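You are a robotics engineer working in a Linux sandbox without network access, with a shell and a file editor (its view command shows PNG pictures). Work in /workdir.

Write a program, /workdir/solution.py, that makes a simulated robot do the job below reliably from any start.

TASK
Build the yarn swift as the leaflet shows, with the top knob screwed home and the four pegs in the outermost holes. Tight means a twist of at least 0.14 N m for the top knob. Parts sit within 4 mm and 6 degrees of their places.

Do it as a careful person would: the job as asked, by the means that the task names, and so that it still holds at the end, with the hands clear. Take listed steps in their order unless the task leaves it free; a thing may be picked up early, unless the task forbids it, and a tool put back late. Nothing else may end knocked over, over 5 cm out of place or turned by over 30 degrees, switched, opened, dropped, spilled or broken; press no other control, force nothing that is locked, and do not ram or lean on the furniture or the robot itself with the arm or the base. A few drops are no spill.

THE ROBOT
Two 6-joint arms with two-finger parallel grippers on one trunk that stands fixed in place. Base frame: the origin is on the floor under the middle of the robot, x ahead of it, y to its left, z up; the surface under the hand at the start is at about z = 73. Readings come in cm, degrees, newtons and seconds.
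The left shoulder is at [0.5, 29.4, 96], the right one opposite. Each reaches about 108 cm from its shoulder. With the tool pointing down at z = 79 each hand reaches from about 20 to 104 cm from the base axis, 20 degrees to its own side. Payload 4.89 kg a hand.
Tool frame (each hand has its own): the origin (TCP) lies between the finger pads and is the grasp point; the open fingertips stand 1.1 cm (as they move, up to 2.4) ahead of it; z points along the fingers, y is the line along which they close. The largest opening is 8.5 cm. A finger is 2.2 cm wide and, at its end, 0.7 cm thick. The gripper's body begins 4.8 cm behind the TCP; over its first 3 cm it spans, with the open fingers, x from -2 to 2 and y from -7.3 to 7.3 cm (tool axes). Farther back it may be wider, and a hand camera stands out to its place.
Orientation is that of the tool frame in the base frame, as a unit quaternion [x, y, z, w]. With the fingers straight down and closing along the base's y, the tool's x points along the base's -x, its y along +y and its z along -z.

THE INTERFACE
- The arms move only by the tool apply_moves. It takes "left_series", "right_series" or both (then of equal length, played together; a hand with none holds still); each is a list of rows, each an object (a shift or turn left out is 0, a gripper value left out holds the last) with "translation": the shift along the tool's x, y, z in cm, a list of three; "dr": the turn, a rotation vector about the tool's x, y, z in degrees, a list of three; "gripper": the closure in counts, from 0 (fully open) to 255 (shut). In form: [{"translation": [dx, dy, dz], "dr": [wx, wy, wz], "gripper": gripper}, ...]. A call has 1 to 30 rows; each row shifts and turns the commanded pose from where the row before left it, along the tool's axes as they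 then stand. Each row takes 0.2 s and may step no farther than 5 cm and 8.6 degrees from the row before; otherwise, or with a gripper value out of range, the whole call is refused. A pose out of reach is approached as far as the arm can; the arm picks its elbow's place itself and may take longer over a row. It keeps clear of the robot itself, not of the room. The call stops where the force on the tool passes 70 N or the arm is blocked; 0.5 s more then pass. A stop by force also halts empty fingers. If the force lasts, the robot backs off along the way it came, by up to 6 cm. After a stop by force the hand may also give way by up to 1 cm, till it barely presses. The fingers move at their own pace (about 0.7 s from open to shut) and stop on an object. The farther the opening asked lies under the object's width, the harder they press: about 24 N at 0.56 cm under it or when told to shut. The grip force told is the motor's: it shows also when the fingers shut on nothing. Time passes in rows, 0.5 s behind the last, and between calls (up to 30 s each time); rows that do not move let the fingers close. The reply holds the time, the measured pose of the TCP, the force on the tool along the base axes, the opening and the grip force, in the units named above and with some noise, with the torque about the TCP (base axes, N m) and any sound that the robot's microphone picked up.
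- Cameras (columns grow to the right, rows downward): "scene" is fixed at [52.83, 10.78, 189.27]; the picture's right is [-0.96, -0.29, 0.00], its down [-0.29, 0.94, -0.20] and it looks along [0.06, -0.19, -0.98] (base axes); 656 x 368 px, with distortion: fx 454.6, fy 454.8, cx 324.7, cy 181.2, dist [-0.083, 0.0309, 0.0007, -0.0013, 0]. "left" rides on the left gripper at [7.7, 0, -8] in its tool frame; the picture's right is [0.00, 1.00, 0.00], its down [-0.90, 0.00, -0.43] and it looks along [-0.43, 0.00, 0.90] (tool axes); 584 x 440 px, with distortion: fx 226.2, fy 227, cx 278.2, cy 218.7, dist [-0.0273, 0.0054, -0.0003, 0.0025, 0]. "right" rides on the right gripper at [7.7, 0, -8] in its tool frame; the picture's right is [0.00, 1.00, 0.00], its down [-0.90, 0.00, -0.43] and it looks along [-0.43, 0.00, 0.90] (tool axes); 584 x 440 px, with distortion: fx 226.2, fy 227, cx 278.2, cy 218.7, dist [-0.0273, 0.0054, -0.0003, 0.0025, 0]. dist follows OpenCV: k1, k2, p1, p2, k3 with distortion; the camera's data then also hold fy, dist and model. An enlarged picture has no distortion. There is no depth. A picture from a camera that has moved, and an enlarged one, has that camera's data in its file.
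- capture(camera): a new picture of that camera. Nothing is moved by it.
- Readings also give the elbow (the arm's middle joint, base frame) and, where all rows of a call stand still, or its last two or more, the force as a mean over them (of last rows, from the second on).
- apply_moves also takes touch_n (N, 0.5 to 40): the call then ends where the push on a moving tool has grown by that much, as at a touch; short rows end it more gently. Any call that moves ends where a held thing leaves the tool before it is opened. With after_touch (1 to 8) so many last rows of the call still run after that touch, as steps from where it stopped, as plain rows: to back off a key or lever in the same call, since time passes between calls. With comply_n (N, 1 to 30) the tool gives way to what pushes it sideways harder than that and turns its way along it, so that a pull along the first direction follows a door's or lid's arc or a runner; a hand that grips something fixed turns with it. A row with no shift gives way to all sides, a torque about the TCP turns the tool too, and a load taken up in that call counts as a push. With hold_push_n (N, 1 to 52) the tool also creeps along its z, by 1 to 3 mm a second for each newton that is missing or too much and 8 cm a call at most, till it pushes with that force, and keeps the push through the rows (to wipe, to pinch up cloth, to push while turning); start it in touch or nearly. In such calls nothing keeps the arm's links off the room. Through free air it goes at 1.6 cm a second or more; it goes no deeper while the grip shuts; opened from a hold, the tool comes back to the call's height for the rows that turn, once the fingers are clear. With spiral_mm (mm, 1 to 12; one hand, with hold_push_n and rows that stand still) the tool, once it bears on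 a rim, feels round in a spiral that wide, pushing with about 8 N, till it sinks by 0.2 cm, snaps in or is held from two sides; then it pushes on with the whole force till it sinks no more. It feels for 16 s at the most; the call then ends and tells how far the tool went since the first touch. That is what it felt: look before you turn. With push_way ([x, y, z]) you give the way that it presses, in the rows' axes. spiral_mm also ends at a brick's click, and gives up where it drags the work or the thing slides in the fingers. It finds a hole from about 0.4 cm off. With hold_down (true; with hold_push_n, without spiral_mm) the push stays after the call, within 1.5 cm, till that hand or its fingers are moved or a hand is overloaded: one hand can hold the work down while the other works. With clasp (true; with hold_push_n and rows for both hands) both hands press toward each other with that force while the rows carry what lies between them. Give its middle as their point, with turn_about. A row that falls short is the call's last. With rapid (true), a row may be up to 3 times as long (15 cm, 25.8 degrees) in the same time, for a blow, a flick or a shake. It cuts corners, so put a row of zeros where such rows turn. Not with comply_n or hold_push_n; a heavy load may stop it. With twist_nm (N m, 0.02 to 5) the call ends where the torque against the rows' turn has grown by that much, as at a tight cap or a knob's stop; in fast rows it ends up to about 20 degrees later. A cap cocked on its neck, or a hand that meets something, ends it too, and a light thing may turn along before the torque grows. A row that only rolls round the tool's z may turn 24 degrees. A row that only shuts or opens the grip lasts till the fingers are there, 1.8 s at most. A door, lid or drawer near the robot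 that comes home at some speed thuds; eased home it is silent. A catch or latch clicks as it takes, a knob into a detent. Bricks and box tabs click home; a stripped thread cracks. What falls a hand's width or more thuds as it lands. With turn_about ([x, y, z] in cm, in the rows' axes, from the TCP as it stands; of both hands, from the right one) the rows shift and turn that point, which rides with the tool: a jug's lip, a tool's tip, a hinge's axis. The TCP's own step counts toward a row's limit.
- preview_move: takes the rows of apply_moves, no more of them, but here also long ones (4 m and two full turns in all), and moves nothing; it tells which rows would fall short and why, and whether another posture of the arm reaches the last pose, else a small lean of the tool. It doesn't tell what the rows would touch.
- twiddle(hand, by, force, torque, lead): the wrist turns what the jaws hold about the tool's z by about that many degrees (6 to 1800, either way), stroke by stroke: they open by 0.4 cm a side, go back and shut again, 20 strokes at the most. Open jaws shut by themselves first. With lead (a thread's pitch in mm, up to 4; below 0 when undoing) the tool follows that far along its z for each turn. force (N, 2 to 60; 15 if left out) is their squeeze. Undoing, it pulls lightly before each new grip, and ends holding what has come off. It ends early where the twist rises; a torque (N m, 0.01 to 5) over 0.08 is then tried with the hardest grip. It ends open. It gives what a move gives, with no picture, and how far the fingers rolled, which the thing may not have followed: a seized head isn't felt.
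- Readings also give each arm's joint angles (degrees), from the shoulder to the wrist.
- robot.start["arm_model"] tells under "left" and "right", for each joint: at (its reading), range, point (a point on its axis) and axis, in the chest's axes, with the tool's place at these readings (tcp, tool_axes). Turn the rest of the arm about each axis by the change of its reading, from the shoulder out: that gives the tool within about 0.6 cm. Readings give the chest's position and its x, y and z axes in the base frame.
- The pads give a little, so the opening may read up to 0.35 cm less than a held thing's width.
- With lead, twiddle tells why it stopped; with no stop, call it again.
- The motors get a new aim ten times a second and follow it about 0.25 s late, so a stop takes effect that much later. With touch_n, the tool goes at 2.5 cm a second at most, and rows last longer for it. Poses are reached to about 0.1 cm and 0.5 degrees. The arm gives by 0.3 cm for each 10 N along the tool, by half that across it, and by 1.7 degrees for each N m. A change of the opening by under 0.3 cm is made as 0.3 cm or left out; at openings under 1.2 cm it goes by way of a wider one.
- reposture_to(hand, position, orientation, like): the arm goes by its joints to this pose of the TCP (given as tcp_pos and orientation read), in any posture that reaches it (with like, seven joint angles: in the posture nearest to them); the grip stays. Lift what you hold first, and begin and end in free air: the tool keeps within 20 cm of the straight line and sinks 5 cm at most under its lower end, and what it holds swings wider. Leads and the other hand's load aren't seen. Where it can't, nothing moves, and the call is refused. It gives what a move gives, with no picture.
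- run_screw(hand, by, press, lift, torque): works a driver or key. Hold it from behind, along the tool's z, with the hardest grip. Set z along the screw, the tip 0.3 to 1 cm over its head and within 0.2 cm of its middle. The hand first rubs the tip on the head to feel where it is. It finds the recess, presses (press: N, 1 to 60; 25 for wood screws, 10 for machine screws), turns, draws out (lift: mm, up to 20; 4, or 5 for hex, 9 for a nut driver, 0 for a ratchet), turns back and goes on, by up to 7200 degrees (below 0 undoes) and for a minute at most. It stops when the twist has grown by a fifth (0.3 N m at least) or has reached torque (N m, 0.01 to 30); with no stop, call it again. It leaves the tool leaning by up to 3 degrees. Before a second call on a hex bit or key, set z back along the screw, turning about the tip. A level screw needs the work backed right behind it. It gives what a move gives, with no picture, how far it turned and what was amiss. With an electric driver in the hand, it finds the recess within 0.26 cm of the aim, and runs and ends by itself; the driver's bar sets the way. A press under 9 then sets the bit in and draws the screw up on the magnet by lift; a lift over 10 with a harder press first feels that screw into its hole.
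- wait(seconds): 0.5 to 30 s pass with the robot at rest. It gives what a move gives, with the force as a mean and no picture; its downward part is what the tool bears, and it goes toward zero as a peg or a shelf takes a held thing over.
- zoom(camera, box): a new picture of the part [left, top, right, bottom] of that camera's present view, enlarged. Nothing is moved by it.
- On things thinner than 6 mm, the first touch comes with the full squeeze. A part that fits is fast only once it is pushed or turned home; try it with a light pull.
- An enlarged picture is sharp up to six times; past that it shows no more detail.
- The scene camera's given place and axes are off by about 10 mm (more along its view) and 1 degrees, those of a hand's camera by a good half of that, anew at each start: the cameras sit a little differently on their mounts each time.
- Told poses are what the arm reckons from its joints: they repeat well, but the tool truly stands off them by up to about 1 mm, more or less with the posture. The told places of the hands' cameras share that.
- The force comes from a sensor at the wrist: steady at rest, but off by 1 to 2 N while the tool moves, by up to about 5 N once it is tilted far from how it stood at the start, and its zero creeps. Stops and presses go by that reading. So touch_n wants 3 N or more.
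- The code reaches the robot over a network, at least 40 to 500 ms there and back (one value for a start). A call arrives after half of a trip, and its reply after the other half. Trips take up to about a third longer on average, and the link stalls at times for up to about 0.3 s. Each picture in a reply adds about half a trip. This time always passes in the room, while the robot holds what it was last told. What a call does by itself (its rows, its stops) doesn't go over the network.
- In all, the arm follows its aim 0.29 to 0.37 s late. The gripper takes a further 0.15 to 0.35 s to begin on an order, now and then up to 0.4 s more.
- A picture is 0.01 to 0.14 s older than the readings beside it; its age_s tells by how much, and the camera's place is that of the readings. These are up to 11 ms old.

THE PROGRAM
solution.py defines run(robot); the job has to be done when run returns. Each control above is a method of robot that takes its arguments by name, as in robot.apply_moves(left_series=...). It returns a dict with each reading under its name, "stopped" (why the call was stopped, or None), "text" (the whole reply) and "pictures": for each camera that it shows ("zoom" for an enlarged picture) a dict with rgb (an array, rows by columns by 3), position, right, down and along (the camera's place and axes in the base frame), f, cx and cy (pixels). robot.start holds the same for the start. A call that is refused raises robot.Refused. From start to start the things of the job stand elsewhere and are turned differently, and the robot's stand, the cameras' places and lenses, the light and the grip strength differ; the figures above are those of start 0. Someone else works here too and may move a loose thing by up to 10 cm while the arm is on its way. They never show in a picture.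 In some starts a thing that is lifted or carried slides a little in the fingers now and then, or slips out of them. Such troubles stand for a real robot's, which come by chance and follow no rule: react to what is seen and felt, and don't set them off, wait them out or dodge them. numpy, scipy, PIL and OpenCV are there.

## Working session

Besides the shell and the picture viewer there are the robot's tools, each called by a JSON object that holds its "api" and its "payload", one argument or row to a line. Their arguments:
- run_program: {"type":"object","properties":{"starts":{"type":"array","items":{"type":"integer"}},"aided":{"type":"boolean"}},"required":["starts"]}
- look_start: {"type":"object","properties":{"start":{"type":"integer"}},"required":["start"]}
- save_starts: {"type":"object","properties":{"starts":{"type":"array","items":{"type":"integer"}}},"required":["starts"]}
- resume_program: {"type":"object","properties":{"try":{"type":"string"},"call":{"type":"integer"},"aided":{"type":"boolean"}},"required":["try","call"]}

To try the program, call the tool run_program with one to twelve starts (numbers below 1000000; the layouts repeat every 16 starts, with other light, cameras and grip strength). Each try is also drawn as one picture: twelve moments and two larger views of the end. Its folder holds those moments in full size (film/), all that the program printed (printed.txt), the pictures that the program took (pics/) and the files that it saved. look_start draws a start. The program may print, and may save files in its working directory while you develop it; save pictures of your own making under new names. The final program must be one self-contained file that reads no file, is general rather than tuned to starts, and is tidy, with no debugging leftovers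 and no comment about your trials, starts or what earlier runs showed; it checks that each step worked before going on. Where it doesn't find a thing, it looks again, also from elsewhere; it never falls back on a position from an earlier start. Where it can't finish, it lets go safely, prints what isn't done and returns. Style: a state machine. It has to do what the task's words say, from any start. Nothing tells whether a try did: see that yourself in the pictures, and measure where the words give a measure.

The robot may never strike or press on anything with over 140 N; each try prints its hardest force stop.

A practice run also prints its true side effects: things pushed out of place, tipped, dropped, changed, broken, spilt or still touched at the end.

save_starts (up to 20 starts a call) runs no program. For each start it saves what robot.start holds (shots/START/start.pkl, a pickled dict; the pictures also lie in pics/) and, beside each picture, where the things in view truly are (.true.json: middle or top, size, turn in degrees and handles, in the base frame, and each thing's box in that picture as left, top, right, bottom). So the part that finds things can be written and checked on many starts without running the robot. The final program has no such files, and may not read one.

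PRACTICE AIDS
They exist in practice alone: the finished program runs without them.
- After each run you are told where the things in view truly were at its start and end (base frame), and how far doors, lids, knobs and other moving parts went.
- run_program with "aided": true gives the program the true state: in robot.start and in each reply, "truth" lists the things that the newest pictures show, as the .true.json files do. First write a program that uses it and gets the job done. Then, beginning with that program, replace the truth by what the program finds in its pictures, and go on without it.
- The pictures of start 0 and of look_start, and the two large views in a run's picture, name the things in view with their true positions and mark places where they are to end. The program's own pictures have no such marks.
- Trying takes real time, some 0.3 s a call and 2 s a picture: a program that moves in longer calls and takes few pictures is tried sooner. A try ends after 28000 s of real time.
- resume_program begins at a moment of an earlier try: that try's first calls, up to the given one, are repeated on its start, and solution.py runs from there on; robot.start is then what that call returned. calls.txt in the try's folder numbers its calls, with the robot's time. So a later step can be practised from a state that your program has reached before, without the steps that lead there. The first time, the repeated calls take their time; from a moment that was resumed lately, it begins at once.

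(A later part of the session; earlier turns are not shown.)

```bash
cd /workdir && cat src/f_look.py
```

```text
# ---------------------------------------------------------------- looking and handling

SIGHT = unit(np.array([-0.3, 0.0, 0.95]))
KIN = ((FOOT, CROSS), ARMS, (SPACER, KNOB), (WASHER,), (PEG,))


def frame_size(shape):
    """The cm that a picture of a shape has to take in to each side of its middle."""
    return max(shape.radius, shape.height / 2) * 0.9 + 3


class Bench(Room):
    """Finds and measures the parts with the cameras, and takes hold of them."""

    def __init__(self, robot):
        super().__init__(robot)
        self.overview, self.searches = [], 0
        self.random = np.random.default_rng(0)

    def view(self, hand, point, half):
        picture = self.link.zoom(hand.side, hand.box_around(point, half))
        return View(picture, hand.mount, [solid for each in self.hands for solid in each.solids()])

    def tour(self, hand, point, distance, slants):
        """Brings the camera to look at a point from each slant in turn, from different sides."""
        self.make_way(hand)
        yaws, pitches = lattice(np.arange(0, 360, 15), np.arange(-40, 61, 10)).T
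        tools = tool_pose(np.zeros((len(yaws), 3)), yaws, pitches)
        rays = tools[:, :3, :3] @ SIGHT
        tools[:, :3, 3] = point - distance * rays - tools[:, :3, :3] @ CAMERA[:3, 3]
        low = np.minimum(*[lowest(solid, tools) for solid in gripper(hand.opening)])
        tools[:, :3, 3] -= rays * (np.maximum(AIR - low, 0) / -rays[:, 2])[:, None]
        slack = self.slack(hand, tools, hand.opening, self.things(hand.part), self.other(hand).pose)
        costs = self.strain(hand, tools) / 2 + self.random.uniform(0, 0.3, len(tools))
        costs[slack < 2] = np.inf
        sights = point - np.multiply.outer(np.arange(2, 24), rays)
        for shape, pose in self.things() + self.other(hand).solids():
            if shape.distance(apply(inv(pose), point)) > 1:
                costs += 1.5 * (shape.distance(apply(inv(pose), sights)) < 0.5).any(0)
        rolls = hand.posture(tools).roll
        for wanted in slants:
            turning = np.abs(rolls - hand.posture(hand.pose[None]).roll) / 150
            total = costs + turning + ((np.degrees(np.arccos(-rays[:, 2])) - wanted) / 10) ** 2
            order = [index for index in np.argsort(total)[:60] if total[index] < np.inf]
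            for detours, index in [*product([(0,)], order[:20]), *product([(15, 30)], order)]:
                path = self.route(hand, tools[index], detours)
                if path is not None:
                    break
            else:
                raise Setback(f"the {hand.side} camera can't get a view")
            hand.follow(path)
            apart = np.degrees(np.arccos(np.clip(rays @ rays[index], -1, 1)))
            costs += (np.maximum(36 - apart, 0) / 8) ** 2
            yield

    def look(self, hand, point, halves, distance=26, slants=(32, 32)):
        return [self.view(hand, point, half)
                for _ in self.tour(hand, point, distance, slants) for half in halves]

    def look_at(self, hand, shape, pose):
        half = frame_size(shape)
        return self.look(hand, apply(pose, shape.height / 2 * UP), [half], max(26, 1.4 * half))

    def take_overview(self):
        self.overview += [View(self.link.zoom("scene"))]
        self.overview += [View(self.link.zoom(hand.side), hand.mount) for hand in self.hands]

    def map_room(self):
        """Finds the table, the leaflet on it and the wall behind it in the overview.

        table is what is surely table top; area also takes in the corners that things may hide.
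        """
        green = np.any([view.has("green", CELLS) for view in self.overview], 0).astype(np.uint8)
        green = cv2.morphologyEx(green, cv2.MORPH_OPEN, np.ones((5, 5), np.uint8))
        joined = cv2.dilate(green, np.ones((15, 15), np.uint8))
        count, labels, stats, _ = cv2.connectedComponentsWithStats(joined)
        if count < 2:
            raise Setback("the table is not to be seen")
        cells = cv2.findNonZero(green * (labels == 1 + np.argmax(stats[1:, cv2.CC_STAT_AREA])))
        self.table = cv2.fillConvexPoly(0 * green, cv2.convexHull(cells), 1) > 0
        outline = cv2.minAreaRect(cells)
        self.area = cv2.fillConvexPoly(0 * green, cv2.boxPoints(outline).astype(np.int32), 1) > 0
        leaflet = find_leaflet(self.overview, CELLS[::2, ::2][self.table[::2, ::2]])
        back = heading(leaflet) + 90
        back += wrap(-outline[2] - back, 90)
        wall = turn("z", back) @ shift(x=apply(turn("z", -back), CELLS[self.table])[:, 0].max())
        self.fixtures = [(LEAFLET, leaflet), (WALL, wall)]

    def map_stand(self):
        """Notes the two blocks that the washer rests on; they are in line with the row of pegs."""
        upright = [part for part in self.loose() if lean(part.pose) < 15]
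        pegs = np.array([part.pose[:2, 3] for part in upright if part.shape is PEG])
        for part in upright:
            if part.shape is WASHER and not part.lies_flat and len(pegs) > 1:
                row = np.linalg.svd(pegs - pegs.mean(0))[2][0]
                self.fixtures.append((STAND, level(part.pose[:3, 3], bearing(row) + 90)))

    def map_bare_table(self, hand):
        """Notes where the table is free of everything but the foot."""
        views = self.look(hand, self.foot.middle, [60], 40, (18, 18))
        covered = np.all([view.has("red", CELLS, True) | view.has("pale", CELLS, True) for view in views], 0)
        own = FOOT.distance(apply(inv(self.foot.pose), CELLS + UP)) < 1.5
        self.bare = (self.inside(self.table, CELLS) > 2) & (own | ~covered)
        self.bare &= LEAFLET.distance(apply(inv(self.fixtures[0][1]), CELLS + UP)) > 2

    def patches(self, colour):
        """The middles of patches of a colour in the overview that no known part accounts for."""
        cells = CELLS[self.area] + 1.5 * UP
        shown = [cells[view.has(colour, cells)] for view in self.overview]
        cells = np.unique(np.vstack([points[~view.hides(points, self.fixtures[:1])]
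                                     for view, points in zip(self.overview, shown)]), axis=0)
        while True:
            for shape, pose in self.things():
                cells = cells[shape.distance(apply(inv(pose), cells)) > 3.5]
            if len(cells) < 3:
                return
            groups = KDTree(cells).query_ball_point(cells, 14)
            middle = cells[max(groups, key=len)].mean(0)
            cells = cells[norm(cells - middle, axis=1) > 16]
            yield middle

    def calibrate(self, hand):
        """Learns how the hand's camera truly sits from views of one of the two feet."""
        for spot in sorted(list(self.patches("red"))[:5], key=hand.span):
            views = self.look(hand, spot, [24], 38, [18])
            spots = spots_around(spot, 16, 0.8)
            result = best_fit(home_in(shape, guess, views) for shape in (FOOT, CROSS)
                              for guess in likely_poses(shape, views, spots, 3))
            if result.likeness < 0.45:
                continue
            middle, mount = apply(result.pose, UP), hand.mount
            for _ in self.tour(hand, middle, 27, (25, 30, 30, 5, 40)):
                views.append(self.view(hand, apply(result.pose, UP), 14))
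                for reach in (1.2, 0.4):
                    result = best_fit(fit(shape, result.pose, views, reach=reach, calibrate=True)
                                      for shape in (FOOT, CROSS))
                    hand.mount = hand.mount @ result.mount
                    views = [view.remounted(result.mount) for view in views]
            if result.quality > 0.55:
                hand.calibrated = True
                return
            hand.mount = mount
        raise Setback(f"the {hand.side} camera could not be calibrated")

    def places_to_look(self):
        """Where the missing parts were last, where their colours show, and then the whole table."""
        for part in self.missing():
            if part.pose is None and part.last_pose is not None:
                yield part.last_pose[:3, 3] * [1, 1, 0] + (TABLE + 1.5) * UP
        if any(part.last_pose is not None for part in self.missing()):
            for hand in self.hands:
                self.park(hand)
            self.overview = []
            self.take_overview()
        for colour in ("brass", "red", "pale"):
            for spot in self.patches(colour):
                if not any(part.shape.colour == colour for part in self.missing()):
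                    break
                yield spot
        sweep = CELLS[::28, ::28][self.area[::28, ::28]] + 1.5 * UP
        yield from (spot for spot in sweep if min(hand.span(spot) for hand in self.hands) < 100)

    def search(self):
        """Looks for the missing parts until all are found or no place is left."""
        self.searches += 1
        if self.foot.pose is None and self.riders(self.foot):
            self.find_swift()
        for spot in self.places_to_look() if self.missing() else ():
            hand = min(self.hands, key=lambda each: each.span(spot) - 40 * bool(each.part))
            try:
                views = self.look(hand, spot, [25], 38, (20, 30, 30))
                for upset, shape in product((False, True), (FOOT, CROSS, *ARMS, WASHER, PEG, SPACER, KNOB)):
                    if self.missing(shape) and (not upset or self.may_be_upset(shape)):
                        self.find(hand, shape, spot, views, upset)
            except Setback as setback:
                print(f"While searching: {setback}.")
            if not self.missing():
                return

    def may_be_upset(self, shape):
        """Small parts may lie anyhow from the start; long ones only once they have been disturbed."""
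        return shape.extent < 5 or self.searches > 1

    def plausible(self, shape, pose):
        """Whether a missing part could rest so: in a free place, on the table or on something."""
        height = lowest(shape, pose) - TABLE
        return (self.missing(shape) and self.vacant(shape, pose) and height > -0.6
                and (height < 2.2 or separation(shape, pose[None], self.things())[0] < 0.5))

    def find(self, hand, shape, spot, views, upset):
        """Takes a close look at whatever resembles a shape in views of the table around a spot."""
        spots = spots_around(spot, 24, 1.6 * shape.blur, SURFACES + (SWIFT_TOPS if upset else []))
        spots = spots[self.inside(self.area, spots) > -4]
        spots = spots[(self.clearance(spots + max(shape.height / 2, 0.6) * UP) > 0.4)
                      & ((spots[:, 2] <= SURFACES[-1]) | (self.clearance(spots) < 0.4))]
        guesses = likely_poses(shape, views, spots, len(self.missing(shape)) + 5, upset)
        finds = [home_in(shape, guess, views, self.things()) for guess in guesses]
        enough = 0.3 if upset and shape.extent > 5 else 0.36
        for rough in sorted(finds, key=lambda each: -each.likeness):
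            if rough.likeness > enough and self.plausible(shape, rough.pose):
                self.identify(hand, rough)

    def identify(self, hand, rough):
        """Tells from close by which part a find is, and how it lies."""
        views, things = self.look_at(hand, rough.shape, rough.pose), self.things()
        kin = next(kin for kin in KIN if rough.shape in kin)
        fits = [home_in(shape, rough.pose, views, things) for shape in kin]
        best = best_fit(fits)
        if self.may_be_upset(rough.shape) and (best.quality < 0.68 or not self.missing(best.shape)):
            if isinstance(rough.shape, Bar):
                fits += [home_in(rough.shape, guess, views, things)
                         for guess in likely_rolls(rough.shape, best.pose, views)]
            elif rough.shape is not PEG:
                spots = spots_around(apply(rough.pose, rough.shape.height / 2 * UP), 1.6, 0.4,
                                     [*SURFACES, lowest(rough.shape, rough.pose)])
                fits += [home_in(shape, guess, views, things) for shape in kin
                         for guess in likely_poses(shape, views, spots, 6, upset=True, apart=False)]

        def merit(each):
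            """Where two likenesses are much the same, a missing part wins, and one that is upright."""
            return each.likeness + 0.04 * bool(self.missing(each.shape)) - 0.02 * (lean(each.pose) > 45)

        best = max(fits, key=merit)
        if not self.plausible(best.shape, best.pose):
            return
        part = self.missing(best.shape)[0]
        unmoved = part.last_pose is not None and gap(part.last_pose, best.pose) < 0.5
        if min(best.quality, best.likeness) > (FAIR if unmoved else GOOD):
            part.shape, pose = as_it_lies(best.shape, best.pose)
            self.put(part, pose)

    def refit(self, part, views, reach=0.5):
        """Measures a part again near where it was; it is lost if the last view doesn't bear that out."""
        shape, things = part.shape, self.things(part)
        guesses, spread = [part.pose], FREE
        if part is self.foot:
            guesses, spread = [levelled(part.pose)], FLAT
        elif part.placed and shape in ARMS:
            seated = frame((*part.pose[:2, 3], part.level_goal()[2, 3]), part.pose[:3, :3])
            guesses, spread = [seated, levelled(seated)], ROCKING
        result = best_fit(fit(shape, guess, views, things, spread, reach) for guess in guesses)
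        if result.likeness < 0.6:
            guesses = [fit(shape, guesses[-1], views, things, spread, 1.5).pose]
            if not part.placed:
                guesses.append(home_in(shape, result.pose, views, things).pose)
            result = best_fit([result, *(fit(shape, guess, views, things, spread) for guess in guesses)])
        latest = fit(shape, result.pose, views[-1:], things, SNUG, 0.15)
        if min(result.quality, latest.quality) < FAIR:
            (self.foot if part.placed and shape is not PEG else part).lose()
            raise Setback(f"the {part.name} is not where it was")
        self.put(part, result.pose)
        return result

    def inspect(self, hand, part):
        """Measures a part that should be on the swift, in or above its seat."""
        shape = part.shape
        views = self.look(hand, part.goal()[:3, 3] + shape.height / 2 * UP, (20, 7.5), 27, (40, 40))
        self.refit(part.base, views)
        last = part.last_pose if part.pose is None else part.pose
        things, seat = self.things(part), spun_like(shape, part.goal(), last)
        result = best_fit(fit(shape, shift(z=height) @ guess, views, things, reach=0.5)
                          for guess in (last, seat) for height in ((0, 0.5, 1.0) if shape is PEG else (0,)))
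        if result.quality < 0.6:
            heights, yaws = lattice(np.arange(0, part.entry, 0.25),
                                    np.arange(-90, 90) if isinstance(shape, Bar) else [0]).T
            poses = seat @ level(np.outer(heights, UP), yaws)
            guess = likeliest(shape, np.array([seat, *poses[self.vacant(shape, poses, part)]]), views, 0.15)
            result = best_fit([result, fit(shape, guess, views, things)])
        colour = max(view.has(shape.colour, apply(result.pose, shape.probes)).mean() for view in views)
        if result.quality < GOOD or colour < 0.5 or not self.vacant(shape, result.pose, part):
            part.lose()
            raise Setback(f"the {part.name} is not on the swift")
        part.pose = result.pose

    def find_move(self, bars, views, reach):
        """The shift and turn that bring a pair of crossed bars to where the views show them."""
        centre = frame(bars[0].pose[:3, 3])
        shifts = frame(spots_around((0, 0), reach, 0.6, [0]))
        moves = np.vstack([shifts @ centre @ spin @ inv(centre) for spin in turn("z", np.arange(-46, 47, 2))])
        for bar in bars:
            probes = apply(moves, apply(bar.pose, bar.shape.probes))
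            moves = moves[np.mean([view.has("red", probes).mean(1) for view in views], 0) > 0.4]
        if len(moves) == 0:
            self.foot.lose()
            raise Setback("the swift is not to be seen")
        scores = sum(edge_scores(bar.shape, moves @ bar.pose, view, 0.4) for bar in bars for view in views)
        return moves[np.argmax(scores)]

    def find_swift(self):
        """Finds the begun swift again after it has been shifted or its arms have turned."""
        foot, last = self.foot, self.foot.last_pose
        hand = min(self.hands, key=lambda each: each.span(last[:3, 3]) + 30 * bool(each.part))
        self.put(foot, grounded(last))
        views = self.look(hand, last[:3, 3] + 4 * UP, [24], 40, (20, 20))
        feet = [foot] + [part for part in self.parts if part.placed and part.shape is CROSS]
        arms = [part for part in self.parts if part.placed and part.shape in ARMS]
        if arms:
            self.put(foot, self.find_move(arms, views, 15) @ foot.pose)
            self.refit(arms[0], views)
            found = arms[0].pose
            self.put(foot, self.find_move(feet, views, 0.6) @ foot.pose)
            self.put(arms[0], found)
        else:
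            self.put(foot, self.find_move(feet, views, 15) @ foot.pose)
        self.put(foot, grounded(self.refit(foot, views).pose))

    def refit_hold(self, hand, views):
        """Measures how the held part sits in the fingers, where it may have slid or swung."""
        part, tool = hand.part, hand.pose
        shape, things = part.shape, self.things(part)
        guess = tool @ squared(shape, hand.hold)
        result = fit(shape, guess, views, things, PINCHED, 0.5)
        if result.quality < 0.6:
            x, z, swing = lattice(*[np.arange(-2, 2.1, 0.2)] * 2, np.arange(-30, 31, 2)).T
            pivot = shift(z=fingertip(shape.width) - shape.depth)
            slides = frame(np.column_stack([x, 0 * x, z]))
            poses = tool @ slides @ pivot @ turn("y", swing) @ inv(tool @ pivot) @ guess
            scores = sum(edge_scores(shape, poses, view, 0.15) for view in views)
            result = best_fit([result] + [fit(shape, poses[index], views, things, PINCHED, 0.4)
                                          for index in np.argsort(-scores)[:40:8]])
        if result.quality < FAIR:
            raise Setback(f"the {part.name} can't be made out in the fingers")
        hand.hold, part.pose = inv(tool) @ result.pose, result.pose
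        return result

    def views_of_work(self, hand):
        """Pictures of the held part where it will meet its base, by the other hand too if it is there."""
        part, other = hand.part, self.other(hand)
        point = part.pose[:3, 3] - 0.8 * UP
        views = [] if other.parked else [self.view(other, point, 8)]
        return views + [self.view(hand, point, half)
                        for half in (17, 6 if isinstance(part.shape, Bar) else 4.5)]

    def take(self, grasp, views):
        """Closes the hand on a part, with a last look just before; the views show where it lay."""
        hand, part, shape = grasp.hand, grasp.part, grasp.part.shape
        self.make_way(hand)
        hand.grip(grasp.opening)
        hover = above(grasp.aim(), 3.5)
        low = min(lowest(solid, hover) for solid in gripper(grasp.opening))
        self.go(hand, shift(z=max(AIR - low, 0)) @ hover)
        if low < AIR and hand.feel(hover, 0.8):
            part.lose()
            raise Setback(f"something is in the way above the {part.name}")
        hand.settle(hover)
        self.refit(part, [*views, self.view(hand, part.middle, frame_size(shape))])
        tool = grasp.aim()
        hand.settle(above(tool, 3.5))
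        flat = part.lies_flat
        if not (hand.reach_down(tool, flat) and hand.close_on(shape, weigh=shape is WASHER and not flat)):
            part.misses.append(tool[:3, 1])
            hand.move(above(tool, 3.5))
            raise Setback(f"the fingers missed the {part.name}")
        hand.part, hand.hold = part, squared(shape, inv(hand.pose) @ part.pose)
        hand.track_part()
```

```bash
cd /workdir && cat src/g_build.py
```

```text
# ---------------------------------------------------------------- the job

class State(Enum):
    SURVEY = "survey"
    CHOOSE = "choose"
    SEARCH = "search"
    SITE = "site"
    PICK = "pick"
    SET_ASIDE = "set_aside"
    TURN_OVER = "turn_over"
    SWING = "swing"
    PLACE = "place"
    CHECK = "check"
    TIGHTEN = "tighten"
    PRESS = "press"
    RECOVER = "recover"
    FINISH = "finish"
    DONE = "done"


class Builder:
    """The state machine; each state is the method of its name and returns the next state."""

    PATIENCE = 16
    KNOB_TORQUE, THREAD_PITCH_MM = 0.2, 1.0
    HARDEST_PUSH = 40.0
    NUDGES = (0.0, 0.3, -0.25, 0.15, 0.55, -0.5)

    def __init__(self, robot):
        self.bench = Bench(robot)
        self.foot = self.bench.foot
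        self.part, self.hand = self.foot, None
        self.setbacks = Counter()
        self.stumbles = 0
        self.push, self.angle, self.chosen_site = 18.0, 0.0, None

    def run(self):
        state = State.SURVEY
        while state is not State.DONE:
            try:
                state = getattr(self, state.value)()
            except Setback as setback:
                print(f"Setback in {state.value}: {setback}.")
                self.setbacks[self.part] += 1
                self.stumbles += 1
                state = State.RECOVER
            if state is not State.DONE and self.setbacks[self.part] >= self.PATIENCE:
                state = State.FINISH

    def survey(self):
        bench = self.bench
        bench.take_overview()
        for hand in bench.hands:
            hand.rise(max(hand.rest[2, 3] - hand.pose[2, 3], 0))
            hand.move(hand.rest, 4.0)
        bench.take_overview()
        bench.map_room()
        for hand in bench.hands:
            if not hand.calibrated:
                bench.calibrate(hand)
        bench.search()
        bench.map_stand()
        return State.CHOOSE

    def choose(self):
        """Goes on with the first step of the leaflet that isn't done."""
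        for part in self.bench.parts:
            self.part = part
            if part.pose is None:
                return State.SEARCH
            if not part.placed:
                return State.SITE if part is self.foot else State.PLACE if part is self.held() else State.PICK
            if part.shape is KNOB and not part.fast:
                return State.TIGHTEN
            if part.shape is PEG and not part.fast and all(peg.placed for peg in self.pair()):
                return self.once_square(12, State.PRESS)
        return self.once_square(3, State.FINISH)

    def once_square(self, tolerance, state):
        """A state, unless the arms have first to be turned back to where the leaflet shows them."""
        self.angle = -self.bench.drift()
        return State.SWING if abs(self.angle) > tolerance else state

    def held(self):
        return self.hand and self.hand.part

    def pair(self):
        return [part for part in self.bench.parts if part.shape is PEG and part.base is self.part.base]

    def search(self):
        """Looks for a missing part; one that was lost over its place is first sought there."""
        bench, part = self.bench, self.part
        if part.base and part.last_pose is not None and norm((part.last_pose - part.goal())[:2, 3]) < 4:
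            with suppress(Setback):
                bench.inspect(bench.nearest_hand(part.last_pose[:3, 3]), part)
        bench.search()
        if part.pose is None:
            self.setbacks[part] += self.PATIENCE // 4
            raise Setback(f"the {part.name} was not found")
        if part is self.foot and self.chosen_site is not None:
            part.placed = gap(part.pose, self.chosen_site) < 3
        elif self.foot.placed and part.seated():
            self.hand = bench.nearest_hand(part.middle)
            return State.CHECK
        return State.CHOOSE

    def site(self):
        """Leaves the foot where it is if the swift has room there, else shifts it."""
        bench, foot = self.bench, self.foot
        hand = self.hand if self.held() else bench.nearest_hand(foot.middle)
        bench.map_bare_table(hand)
        views = bench.look_at(hand, FOOT, foot.pose)
        bench.refit(foot, views)
        site = bench.best_site()
        if gap(site, foot.pose) > 1 or abs(wrap(heading(site) - heading(foot.pose))) > 2:
            if self.held():
                return State.SET_ASIDE
            grasp = bench.grasp(foot, site[None], [hand])
            if grasp.hand:
                self.hand = hand
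                bench.take(grasp, views)
                start, end = hand.pose, site @ inv(hand.hold)
                hand.rise(0.3)
                hand.play(hand.rows(hand.path(hand.pose, shift(z=0.3) @ end, 0.5)), touch_n=10)
                hand.feel(frame((*hand.pose[:2, 3], start[2, 3] - 0.1), hand.pose[:3, :3]), 0.2)
                foot.pose = levelled(foot.pose)
                hand.let_go()
                bench.refit(foot, bench.look_at(hand, FOOT, foot.pose))
        foot.placed, self.chosen_site = True, foot.pose
        print("The foot stands ready.")
        return State.CHOOSE

    def plan_pick(self, part):
        """A grasp that brings a part to its place or else to the table, and the state to follow.

        If the arms of the swift are in the way, that is the state that turns them.
        """
        bench = self.bench
        aims = ((bench.carrying_grasp, State.PLACE), (bench.shifting_grasp, State.SET_ASIDE))
        for (planner, state), self.angle in product(aims, bench.swings()):
            with bench.supposing(self.angle):
                grasp = planner(part)
            if grasp.hand:
                return grasp, State.SWING if self.angle else state
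        return Grasp(part), None

    def pick(self):
        bench, part = self.bench, self.part
        if part.shape is PEG:
            bench.allot_pegs()
        hand = self.plan_pick(part)[0].hand or bench.nearest_hand(part.middle)
        views = bench.look_at(hand, part.shape, part.pose)
        bench.refit(part, views)
        grasp, state = self.plan_pick(part)
        if state is None:
            raise Setback(f"no hand can take the {part.name}")
        if state is State.SWING:
            return state
        self.hand = hand = grasp.hand
        bench.take(grasp, views)
        if part.shape is PEG and lean(part.pose) < 10 and part.pose[2, 3] < TABLE + 2:
            bench.fixtures.append((COLLAR, levelled(part.pose)))
        hand.rise(4.0, 0.7)
        bench.refit_hold(hand, bench.views_of_work(hand))
        self.stumbles = 0
        return state

    def set_aside(self):
        """Puts the held part down, to take it afresh from there."""
        bench, hand = self.bench, self.hand
        self.setbacks[hand.part] += 1
        self.stumbles = 0
        tool = bench.setting_down(hand)
        bench.go(hand, shift(z=3) @ tool)
        hand.feel(shift(z=-1) @ tool, 0.3)
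        hand.let_go()
        return State.CHOOSE

    def turn_over(self):
        """Passes a bar that had rolled over to the other hand, a quarter turn nearer upright."""
        bench, giver, part = self.bench, self.hand, self.part
        taker = bench.other(giver)
        tool, form, hold = bench.meeting(giver)
        bench.park(taker)
        bench.go(giver, tool)
        bench.refit_hold(giver, bench.views_of_work(giver))
        tool = part.pose @ part.shape.roll @ inv(hold @ form.roll)
        taker.grip(form.width + 2)
        bench.go(taker, above(tool, 5))
        taker.settle(above(tool, 3.5))
        if taker.feel(tool) or not taker.close_on(form):
            taker.move(above(tool, 5))
            raise Setback(f"the {taker.side} hand missed the {part.name}")
        giver.let_go()
        part.shape, taker.part, taker.hold, self.hand = form, part, hold, taker
        taker.track_part()
        bench.park(giver)
        bench.refit_hold(taker, bench.views_of_work(taker))
        return State.CHOOSE

    def swing(self):
        """Turns the arms on the axle by the angle that is wanted, or by a part of it."""
        bench, angle = self.bench, np.clip(self.angle, -45, 45)
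        self.setbacks[self.part] += 1
        grasp = min((bench.grasp(arm, bench.about_axle([angle]) @ arm.pose, offsets=(9.0, 12.0))
                     for arm in bench.parts if arm.placed and arm.shape in ARMS),
                    key=lambda each: each.cost)
        if not grasp.hand:
            raise Setback("no hand can turn the arms")
        hand, arm = grasp.hand, grasp.part
        views = bench.look_at(hand, arm.shape, arm.pose)
        bench.refit(arm, views)
        bench.take(grasp, views)
        with bench.supposing(0):
            hand.follow(bench.about_axle(np.linspace(0, angle, int(abs(angle) / 2) + 2)) @ hand.pose)
        bench.put(arm, hand.pose @ hand.hold)
        hand.let_go()
        views = bench.look_at(hand, arm.shape, arm.pose)
        bench.refit(self.foot, views)
        bench.refit(arm, views)
        return State.CHOOSE

    def nudge(self):
        """A change of aim for a new attempt along the line of sight, which one camera judges worst."""
        hand = self.hand
        if not self.bench.other(hand).parked:
            return frame()
        sight = unit(hand.part.pose[:3, 3] - (hand.pose @ CAMERA)[:3, 3])
        return frame(self.NUDGES[self.stumbles % len(self.NUDGES)] * sight * [1, 1, 0])

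    def align(self, height, tolerance):
        """Brings the held part to hang so many cm over where it enters its base."""
        bench, hand = self.bench, self.hand
        part = hand.part
        for _ in range(4):
            views = bench.views_of_work(hand)
            bench.refit_hold(hand, views)
            bench.refit(part.base, views)
            goal = spun_like(part.shape, part.goal(), part.pose)
            goal = self.nudge() @ shift(z=part.entry + height) @ goal
            error = inv(goal) @ part.pose
            askew = max(lean(error), abs(heading(error)))
            if norm(error[:2, 3]) < tolerance and abs(error[2, 3]) < 0.4 and askew < 12 * tolerance:
                break
            if error[2, 3] < -height:
                hand.rise(-error[2, 3])
            hand.move(goal @ inv(hand.hold), 1.0)

    def lower(self):
        """Slides the held part down the axle and tells whether it is far enough to let go."""
        hand = self.hand
        part = hand.part
        seat = part.level_goal()[2, 3]
        seated = shift(z=seat - part.pose[2, 3]) @ hand.pose
        allowed = 0.85 if part.shape in (WASHER, KNOB) else 0.3
        for force in (5.0, 9.0, 14.0):
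            hand.feel(shift(z=-0.05 * force) @ seated, 0.3, force)
            if part.pose[2, 3] - seat < allowed:
                return True
        return part.pose[2, 3] - seat < 0.7

    def stick(self):
        """Starts the held peg in its hole and tells whether it sticks there.

        The arm rocks down under the push; it follows the peg back up only if that is in.
        """
        bench, hand = self.bench, self.hand
        peg = hand.part
        rim = shift(z=peg.level_goal()[2, 3] + TENON - peg.pose[2, 3]) @ hand.pose
        hand.feel(shift(z=-1.8) @ rim, 0.25, 3.5)
        for lift, leeway in ((0.25, 0.0), (0.9, 0.35)):
            hand.move(shift(z=lift) @ rim, 0.4)
            views = bench.views_of_work(hand)
            bench.refit(peg.base, views)
            bench.refit_hold(hand, views)
            tip = peg.offset()[:3, 3]
            if norm(tip[:2]) < 0.7 and tip[2] < TENON + leeway:
                break
        else:
            return False
        if leeway:
            hand.feel(shift(z=-1.8) @ rim, 0.25, 3.5)
        hand.move(shift(z=np.clip(tip[2] - TENON, -0.7, 0)) @ rim, 0.4)
        return True

    def place(self):
        """Sets the held part on its base. The other hand watches if it is awkward to see."""
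        bench, hand, part = self.bench, self.hand, self.part
        if part.shape.quarters:
            return State.TURN_OVER
        tool, _ = bench.placing(hand, part, hand.hold, part.goal() @ spins(part.shape))
        if tool is None or (part.shape is KNOB and slant(tool) > 4):
            return State.SET_ASIDE
        bench.make_way(hand)
        bench.go(hand, shift(z=part.entry + 3) @ tool)
        if slant(tool) > 32 or self.stumbles or (part.shape is PEG and self.setbacks[part]):
            with suppress(Setback):
                next(bench.tour(bench.other(hand), part.pose[:3, 3] - 1.5 * UP, 26, [50]))
        self.align(3, 0.25)
        self.align(0.7, 0.07)
        if part.shape is not PEG:
            bench.make_way(hand)
        if not (self.stick() if part.shape is PEG else self.lower()):
            hand.rise(part.goal()[2, 3] + part.entry + 3 - part.pose[2, 3], 0.7)
            raise Setback(f"the {part.name} did not go home")
        if part.shape is KNOB:
            self.twiddle(hand, 540)
            hand.rise(4.0, 1.0)
        else:
            hand.let_go()
        return State.CHECK

    def check(self):
        part = self.part
        self.bench.inspect(self.hand, part)
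        if not part.seated():
            raise Setback(f"the {part.name} is not in its place")
        part.placed = True
        print(f"The {part.name} is on.")
        return State.CHOOSE

    def twiddle(self, hand, angle):
        """Screws the knob on and tells whether it has reached its torque. The hand ends open."""
        hand.part = None
        reply = self.bench.link.call("twiddle", hand=hand.side, by=angle, force=15,
                                     torque=self.KNOB_TORQUE, lead=self.THREAD_PITCH_MM)
        return "rose to the torque" in (reply["stopped"] or "")

    def plan_tighten(self):
        """A grasp for the knob and, if the other hand has room, one that steadies a foot."""
        bench, knob, plans = self.bench, self.part, []
        for hand in bench.hands:
            grasp = bench.grasp(knob, hands=[hand], square=True)
            for bar in bench.parts[:2] if grasp.hand else ():
                plans.append((grasp, bench.grasp(bar, hands=[bench.other(hand)], offsets=(9.5, 11.0),
                                                 other_tool=grasp.tool, also=[(SWEEP, knob.pose)])))
        if not plans:
            raise Setback("no hand reaches the knob")
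        return min(plans, key=lambda plan: plan[0].cost + min(plan[1].cost, 100))

    def tighten(self):
        """Screws the knob home while the other hand keeps the feet from turning along."""
        bench, knob = self.bench, self.part
        grasp, steady = self.plan_tighten()
        hand, helper = grasp.hand, steady.hand
        knob_views = bench.look_at(hand, KNOB, knob.pose)
        if helper:
            bench.take(steady, bench.look_at(helper, steady.part.shape, steady.part.pose))
        bench.take(grasp, knob_views)
        tight = any(self.twiddle(hand, 720) for _ in range(5))
        hand.rise(4.0, 1.0)
        if helper:
            bench.park(hand)
            helper.let_go()
        bench.inspect(hand, knob)
        if knob.offset()[2, 3] > 0.25 or not tight:
            raise Setback("the knob is not home")
        knob.fast = True
        print("The knob is tight.")
        return State.CHOOSE

    def plan_press(self):
        """Grasps for the two pegs of an arm, one for each hand."""
        bench, plans = self.bench, []
        for hand, (peg, mate) in product(bench.hands, permutations(self.pair())):
            first = bench.grasp(peg, hands=[hand])
            if first.hand:
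                plans.append((first, bench.grasp(mate, hands=[bench.other(hand)], other_tool=first.tool)))
        plans = [plan for plan in plans if plan[1].hand]
        if not plans:
            raise Setback("the hands can't reach both pegs")
        return min(plans, key=lambda plan: plan[0].cost + plan[1].cost)

    def move_both(self, changes):
        """Moves both hands at once and returns the mean upward force on them."""
        hands = self.bench.hands
        series = {f"{hand.side}_series": hand.rows([change @ hand.pose]) + [{}] * 3
                  for hand, change in zip(hands, changes)}
        if self.bench.link.call("apply_moves", **series)["stopped"]:
            raise Setback("the hands were stopped at the pegs")
        return np.mean([hand.upthrust for hand in hands])

    def push_home(self):
        """Pushes the two held pegs down, harder while they are short of their seats, and eases off."""
        hands, waist = self.bench.hands, PEG.waist * UP
        ways = np.array([apply(hand.part.level_goal(), waist) - apply(hand.pose @ hand.hold, waist)
                         for hand in hands])
        seats = [hand.pose[2, 3] + way[2] for hand, way in zip(hands, ways)]
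        rest = self.move_both([frame()] * 2)
        for step in range(24):
            force = self.move_both(frame(ways / 5) if step < 5 else [shift(z=-0.2)] * 2) - rest
            short = max(hand.pose[2, 3] - seat for hand, seat in zip(hands, seats))
            if force > (self.push if short < 0.3 else self.HARDEST_PUSH):
                break
        for _ in range(20):
            if force > 3:
                force = self.move_both([shift(z=0.2)] * 2) - rest

    def press(self):
        """Pushes an arm's two pegs home at once, so that each holds the arm against the other."""
        bench, plan = self.bench, self.plan_press()
        for grasp in plan:
            views = bench.look(grasp.hand, grasp.part.middle, (18, 8), 28)
            bench.refit(grasp.part.base, views)
            bench.refit(grasp.part, views)
            bench.take(grasp, views)
        self.push_home()
        for grasp in plan:
            grasp.hand.release()
        for grasp in plan:
            grasp.hand.rise(5.0, 1.0)
        for grasp in plan[::-1]:
            bench.inspect(grasp.hand, grasp.part)
        if any(peg.offset()[2, 3] > 0.3 or lean(peg.offset()) > 4.5 for peg in self.pair()):
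            self.push = min(self.push + 10, self.HARDEST_PUSH)
            raise Setback("a peg is not home")
        for peg in self.pair():
            peg.fast = True
        print(f"Both pegs of the {self.part.base.name} are home.")
        return State.CHOOSE

    def recover(self):
        """Lets go of what stands on its own, lifts the hands clear, and goes on."""
        for hand in self.bench.hands:
            if hand.part and (hand.part.placed or hand.part is self.foot):
                hand.let_go()
        if not all(hand.calibrated for hand in self.bench.hands):
            return State.SURVEY
        if self.held() and self.held().shape is not PEG and self.stumbles > 2:
            return State.SET_ASIDE
        return State.CHOOSE

    def finish(self):
        """Leaves both hands empty and clear, and tells what is done."""
        for hand in self.bench.hands:
            with suppress(Setback):
                if hand.part and not hand.part.placed:
                    self.hand = hand
                    self.set_aside()
            with suppress(Setback):
                if hand.part and not hand.part.placed:
                    hand.feel(shift(z=TABLE - lowest(hand.part.shape, hand.part.pose)) @ hand.pose)
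                if hand.part:
                    hand.let_go()
                self.bench.park(hand)
        undone = [part.name for part in self.bench.parts
                  if not part.placed or (part.shape in (KNOB, PEG) and not part.fast)]
        print("Not done: " + ", ".join(undone) + "." if undone else "The yarn swift is built.")
        return State.DONE


def run(robot):
    Builder(robot).run()
```

```bash
cd /workdir && cat src/c_vision.py
```

```text
# ---------------------------------------------------------------- pictures

GREEN = (-0.19, 0.16)


class View:
    """A picture without distortion, the pose of its camera, and the grippers that show in it."""

    def __init__(self, picture, mount=np.eye(4), blockers=()):
        axes = np.column_stack([picture[name] for name in ("right", "down", "along")])
        self.pose = frame(picture["position"], Rotation.from_matrix(axes).as_matrix()) @ mount
        self.focal = picture["f"]
        self.centre = np.array([picture["cx"], picture["cy"]])
        self.size = np.array(picture["rgb"].shape[1::-1])
        self.blockers = list(blockers)
        self.tones = np.log(cv2.GaussianBlur(picture["rgb"].astype(np.float32), (0, 0), 0.9) + 12)

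    def remounted(self, correction):
        view = copy(self)
        view.pose = self.pose @ correction
        return view

    def project(self, points):
        """The pixels and depths of points."""
        local = apply(inv(self.pose), points)
        depth = np.maximum(local[..., 2:], 0.5)
        return self.centre + self.focal * local[..., :2] / depth, depth[..., 0]

    def shows(self, pixels, margin=4):
        return ((pixels > margin) & (pixels < self.size - 1 - margin)).all(-1)

    def sample(self, image, pixels):
        whole = np.clip(np.rint(pixels), 0, self.size - 1).astype(int)
        return image[whole[..., 1], whole[..., 0]]

    def edge_pixels(self, points, ways):
        """Where points on edges appear, the edges' normals there, and the cm per pixel."""
        pixels, depth = self.project(points)
        along = unit(self.project(points + 0.01 * ways)[0] - pixels)
        return pixels, along[..., ::-1] * [1, -1], depth / self.focal

    def hides(self, points, things):
        """Which points lie behind one of the things or behind a gripper."""
        rays = self.pose[:3, 3] - points
        lengths, ways = norm(rays, axis=1) - 3, unit(rays)
        hidden = np.zeros(len(points), bool)
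        for limit, group in ((-0.03, things), (0.1, self.blockers)):
            for shape, pose in group:
                starts, local_ways = apply(inv(pose), points), ways @ pose[:3, :3]
                index = np.flatnonzero(~hidden)
                travel = np.full(len(index), 0.15)
                for _ in range(24):
                    distance = shape.distance(starts[index] + local_ways[index] * travel[:, None])
                    hidden[index[distance < limit]] = True
                    travel = travel + np.maximum(distance, 0.2)
                    going = (distance >= limit) & (travel < lengths[index])
                    index, travel = index[going], travel[going]
                    if len(index) == 0:
                        break
        return hidden

    @cached_property
    def colours(self):
        """A mask for each colour, judged against the table's green to undo the colour cast."""
        hue = -np.diff(self.tones, axis=2)
        table = hue[(hue[..., 1] - hue[..., 0] > 0.22) & (hue[..., 0] < -0.04) & (hue[..., 1] > 0)]
        red, yellow = np.moveaxis(hue - (np.median(table, 0) if len(table) > 2000 else GREEN), 2, 0)
        paper = (red > 0.1) & (red < 0.3) & (yellow < 0.05)
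        light = self.tones.mean(2)
        ink = cv2.morphologyEx(light, cv2.MORPH_BLACKHAT, np.ones((9, 9), np.uint8)) > 0.15
        return {"green": (red < 0.09) & (np.abs(yellow) < 0.11),
                "red": red > 0.44,
                "pale": (red > 0.2) & (red < 0.52) & (yellow > 0.05) & (yellow < 0.4),
                "brass": (red > 0.2) & (red < 0.5) & (yellow > 0.36),
                "paper": paper,
                "print": (cv2.blur(1.0 * ink, (15, 15)) > 0.05) & (cv2.blur(1.0 * paper, (15, 15)) > 0.3)}

    def has(self, colour, points, unseen=False):
        """Which points appear in that colour; those outside the picture count as unseen says."""
        pixels = self.project(points)[0]
        return np.where(self.shows(pixels), self.sample(self.colours[colour], pixels), unseen)

    @cached_property
    def crisp_edges(self):
        """Per pixel, the doubled direction of a sharp edge; soft shadows count for little."""
        dx, dy = (cv2.Sobel(self.tones, -1, *order, scale=1 / 8) for order in ((1, 0), (0, 1)))
        strength = np.sqrt((dx * dx + dy * dy).sum(2))
        scale = strength ** 2 + (1.5 * cv2.blur(strength, (13, 13))) ** 2 + 0.012 ** 2
        return np.dstack([(dx * dx - dy * dy).sum(2) / scale, 2 * (dx * dy).sum(2) / scale])

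    def nearest_edges(self, pixels, normals, reach):
        """The offset along each normal, in pixels, of the likeliest edge, and its clearness."""
        offsets = np.arange(-int(reach) - 7, int(reach) + 8)
        across = pixels[:, None] + normals[:, None] * offsets[:, None]
        along = (normals[:, ::-1] * [1, -1])[:, None]
        profile = np.mean([cv2.remap(self.tones, (across + k * along).astype(np.float32), None,
                                     cv2.INTER_LINEAR, borderMode=cv2.BORDER_REPLICATE)
                           for k in (-3, -1.5, 0, 1.5, 3)], 0)
        slope = norm(np.gradient(profile, axis=1), axis=2)
        ridge = slope - cv2.blur(slope, (11, 1))
        before, here, after = slope[:, 5:-7], slope[:, 6:-6], slope[:, 7:-5]
        clear = np.maximum(ridge[:, 6:-6] - 0.002, 0) * (here >= before) * (here > after)
        clear /= clear + 0.006
        best = np.argmax(clear * np.exp(-(offsets[6:-6] / reach) ** 2), 1)
        before, here, after, clear = (v[np.arange(len(best)), best] for v in (before, here, after, clear))
        nudge = 0.5 * (before - after) / np.minimum(before - 2 * here + after, -1e-6)
        return offsets[6:-6][best] + np.clip(nudge, -0.5, 0.5), clear


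# ---------------------------------------------------------------- fitting shapes to pictures

# How far a guess may be off, along and about the shape's own axes.
FREE = (2.0, 2.0, 2.0, 20.0, 20.0, 20.0)
FLAT = (2.0, 2.0, 0.5, 0.1, 0.1, 20.0)
ROCKING = (2.0, 2.0, 0.05, 1.0, 3.0, 10.0)
PINCHED = (1.0, 0.3, 1.0, 0.5, 10.0, 0.5)
SNUG = (0.1, 0.1, 0.1, 1.0, 1.0, 1.0)
# The quality of a fit that confirms a known pose, and of one that stands by itself.
FAIR, GOOD = 0.4, 0.5


@dataclass
class Fit:
    """A shape's pose; marks tells for each view which edge points were sought and how they matched."""
    shape: Shape
    pose: np.ndarray
    mount: np.ndarray = field(default_factory=frame)
    marks: list = field(default_factory=list)

    @property
    def quality(self):
        return agreement(match for _, match in self.marks)

    @property
    def likeness(self):
        """The quality, with weight on the edges that tell the shape from things like it."""
        return (self.quality + agreement(match[self.shape.telling(own)] for own, match in self.marks)) / 2


def agreement(matches):
    """The share of edge points that match; few points count for less."""
    matches = np.concatenate([[], *matches])
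    return matches.sum() / (len(matches) + 10)


def small_move(step):
    return frame(step[:3], Rotation.from_rotvec(step[3:]).as_matrix())


def visible_edges(shape, pose, view, things):
    edges = shape.fine
    index = np.flatnonzero(edges.facing(apply(inv(pose), view.pose[:3, 3])))
    index = index[view.shows(view.project(apply(pose, edges.point[index]))[0])]
    return index[~view.hides(apply(pose, edges.point[index]), [(shape, pose), *things])]


def fit(shape, guess, views, things=(), spread=FREE, reach=0.4, calibrate=False):
    """Moves a shape from a guess until its edges lie on those of the views.

    Edges are sought as far as reach at first, and the things may hide some.
    With calibrate, the views' common camera mount is corrected as well.
    """
    middle = shift(z=shape.height / 2)
    stiffness = 1 / np.square([*spread[:3], *np.radians(spread[3:]),
                               *[1.0 if calibrate else 1e-5] * 3, *[0.02 if calibrate else 1e-6] * 3])
    result, total = Fit(shape, guess), np.zeros(12)
    for round_, shrink in enumerate((1, 1, 0.7, 0.5, 0.35, 0.25, 0.15, 0.1, 0.0, 0.0)):
        if round_ % 3 == 0:
            indices = [visible_edges(shape, result.pose, view, things) for view in views]
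        matrix, target = np.diag(stiffness), -stiffness * total
        result.marks = []
        for view, index in zip(views, indices):
            if len(index) == 0:
                continue
            own = shape.fine.point[index]
            points = apply(result.pose, own)
            pixels, normals, size = view.edge_pixels(points, shape.fine.way[index] @ result.pose[:3, :3].T)
            span = max(reach * shrink / np.median(size), 0.05 / np.median(size), 2.5)
            offset, clear = view.nearest_edges(pixels, normals, span)
            local = apply(inv(view.pose), points)
            slope = np.column_stack([normals, -(normals * local[:, :2]).sum(1) / local[:, 2]])
            own_slope = slope @ view.pose[:3, :3].T @ result.pose[:3, :3]
            jacobian = np.hstack([own_slope, np.cross(own - middle[:3, 3], own_slope),
                                  -slope, -np.cross(local, slope)])
            weight = clear / (1 + (2.5 * offset / span) ** 2) / (0.03 + size) ** 2
            weight *= min(1, 80 / len(index))
            matrix += jacobian.T @ (weight[:, None] * jacobian)
            target += jacobian.T @ (weight * offset * size)
            result.marks.append((own, clear * np.exp(-0.5 * (offset / (0.7 + 0.02 / size)) ** 2)))
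        step = np.linalg.solve(matrix, target)
        total += step
        result.pose = result.pose @ middle @ small_move(step[:6]) @ inv(middle)
        if calibrate:
            result.mount = result.mount @ small_move(step[6:])
            views = [view.remounted(small_move(step[6:])) for view in views]
    return result


def best_fit(fits):
    return max(fits, key=lambda result: result.likeness, default=Fit(None, None))


# ---------------------------------------------------------------- finding shapes in pictures

SURFACES = [TABLE, TABLE + 0.8, TABLE + 1.6]
SWIFT_TOPS = [TABLE + 2.2, TABLE + 6.6]


def edge_scores(shape, poses, view, blur):
    """For each pose, how well the view's edges, blurred by so many cm, follow the shape's."""
    edges = shape.coarse
    sigma = max(1.0, blur * view.focal / np.median(view.project(poses[:, :3, 3])[1]))
    evidence = cv2.GaussianBlur(view.crisp_edges, (0, 0), min(sigma, 30)) * sigma
    scores = []
    for chunk in np.array_split(poses, len(poses) // 1500 + 1):
        eyes = np.einsum("nji,nj->ni", chunk[:, :3, :3], view.pose[:3, 3] - chunk[:, :3, 3])
        owner, index = np.nonzero(edges.facing(eyes))
        axes = chunk[owner, :3, :3]
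        points = np.einsum("nij,nj->ni", axes, edges.point[index]) + chunk[owner, :3, 3]
        pixels, normals, _ = view.edge_pixels(points, np.einsum("nij,nj->ni", axes, edges.way[index]))
        (nx, ny), (a, b) = normals.T, view.sample(evidence, pixels).T
        value = np.minimum(a * (nx * nx - ny * ny) + b * 2 * nx * ny, 0.8) * view.shows(pixels)
        scores.append(np.bincount(owner, value, len(chunk)) / (np.bincount(owner, None, len(chunk)) + 1))
    return np.concatenate(scores)


def likeliest(shape, poses, views, blur):
    return poses[np.argmax(sum(edge_scores(shape, poses, view, blur) for view in views))]


def tipped(shape, angle, height):
    return shift(z=height) @ turn("y", angle) @ shift(z=-shape.height / 2)


def lying(shape):
    """The pose of a turned part on its side."""
    if shape is PEG:
        return tipped(shape, 88, 0.85)
    return tipped(shape, 76 if shape is KNOB else 90, shape.radius)


def stances(shape, upset):
    """The ways in which a shape may rest on a surface; with upset, those after a fall as well."""
    def around(count, angle=360):
        return turn("z", np.linspace(0, angle, count, endpoint=False))

    ways = [around(60, 180) if isinstance(shape, Bar) else around(1)]
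    if upset and isinstance(shape, Bar):
        ways += [around(120) @ shift(z=rise) @ turn("y", np.degrees(rise / shape.radius))
                 for rise in (1.2, 2.4)]
        ways += [around(120) @ shift(z=rise) @ rolled(shape, 1).roll for rise in (0, 1.6)]
    elif upset and shape is PEG:
        ways += [around(60) @ lying(shape), around(60) @ tipped(shape, 78, 1.8),
                 around(60) @ tipped(shape, 102, 2.0)]
    elif upset:
        ways += [around(8) @ tipped(shape, 22, shape.height / 2 + 0.3), around(16) @ lying(shape)]
    if upset and shape is KNOB:
        ways += [around(1) @ tipped(shape, 180, shape.height / 2)]
    return np.vstack(ways)


def spots_around(centre, radius, step, heights=SURFACES):
    offsets = np.arange(-radius, radius + 1e-6, step)
    return lattice(centre[0] + offsets, centre[1] + offsets, heights)


def likely_poses(shape, views, spots, count, upset=False, apart=True):
    """The poses over the spots that suit the views' colours and edges best, the best first.

    They differ in place or, if they need not lie apart, in stance.
    """
    def coloured(probes):
        """Which sets of probes show in the shape's colour, unless an arm of the swift covers them."""
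        colours = {shape.colour, "red"} if upset else {shape.colour}
        votes = sum(np.any([view.has(colour, probes, True) for colour in colours], 0).mean(1) > 0.6
                    for view in views)
        seen = sum(view.has(shape.colour, probes).mean(1) for view in views)
        return (votes >= min(len(views), 2)) & (seen > 0.6 * max(len(views) - 1, 1))

    def candidates(way):
        """Poses in one stance; along a long thing that has fallen, few are needed."""
        some = spots
        if upset and shape.extent > 5:
            along = way[:3, 0 if isinstance(shape, Bar) else 2] * [1, 1, 0]
            some = spots[(spots @ along) % (6.4 * shape.blur) < 1.6 * shape.blur]
        return frame(some[coloured(some[:, None] + apply(way, shape.probes))]) @ way

    poses = np.vstack([candidates(way) for way in stances(shape, upset)])
    if len(poses) == 0:
        return []
    scores = sum(edge_scores(shape, poses, view, shape.blur) for view in views)
    middles, axes = apply(poses, shape.height / 2 * UP), poses[:, :3, 2]
    best = []
    while len(best) < count and scores.max() > 0:
        index = np.argmax(scores)
        best.append(poses[index])
        near = norm(middles - middles[index], axis=1) < min(shape.radius, 3.0) + 0.7
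        scores[near & (apart | (axes @ axes[index] > 0.95))] = 0
    return best


def likely_rolls(bar, pose, views):
    """For each eighth of a turn about its length, the likeliest pose of a bar close to a pose."""
    middle = shift(z=bar.height / 2)
    y, z, roll = lattice(*[np.arange(-2.4, 2.5, 0.4)] * 2, (-15, 0, 15)).T
    poses = pose @ middle @ frame(np.column_stack([0 * y, y, z])) @ turn("x", roll)
    return [likeliest(bar, poses @ turn("x", angle) @ inv(middle), views, 0.3)
            for angle in range(0, 360, 45)]


def home_in(shape, guess, views, things=(), reach=0.6):
    """Fits a shape from a rough guess; a long one may lie farther along, and a peg end for end."""
    pose = fit(shape, guess, views, things, reach=reach).pose
    slides = np.arange(-0.6 * shape.extent, 0.6 * shape.extent, 0.15)
    if isinstance(shape, Bar):
        rows = [pose @ frame(np.outer(slides, (1, 0, 0)))]
    elif shape is PEG and lean(pose) > 20:
        rows = [end @ frame(np.outer(slides, UP)) for end in (pose, pose @ tipped(PEG, 180, PEG.height / 2))]
    else:
        rows = [pose[None]]
    return best_fit(fit(shape, likeliest(shape, row, views, 0.12), views, things, reach=reach / 2)
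                    for row in rows)


def find_leaflet(views, spots):
    """The pose of the printed sheet that stands on one of the spots and faces the robot."""
    places, yaws = lattice(np.arange(len(spots)), np.arange(-60, 61, 4)).T
    spots = spots[places.astype(int)]
    poses = level(spots, bearing(spots) - 90 + yaws)
    tests = (("paper", LEAFLET.margin), ("green", LEAFLET.surround), ("print", LEAFLET.print))
    scores = np.array([np.prod([view.has(colour, apply(poses, points)).mean(1)
                                for colour, points in tests], 0) for view in views])
    best = np.argmax((scores ** 2).sum(0))
    if scores[:, best].max() < 0.2:
        raise Setback("the leaflet is not to be seen")
    view = views[np.argmax(scores[:, best])]
    return levelled(fit(LEAFLET, poses[best], [view], spread=(4, 4, 1, 1, 1, 10), reach=3).pose)
```

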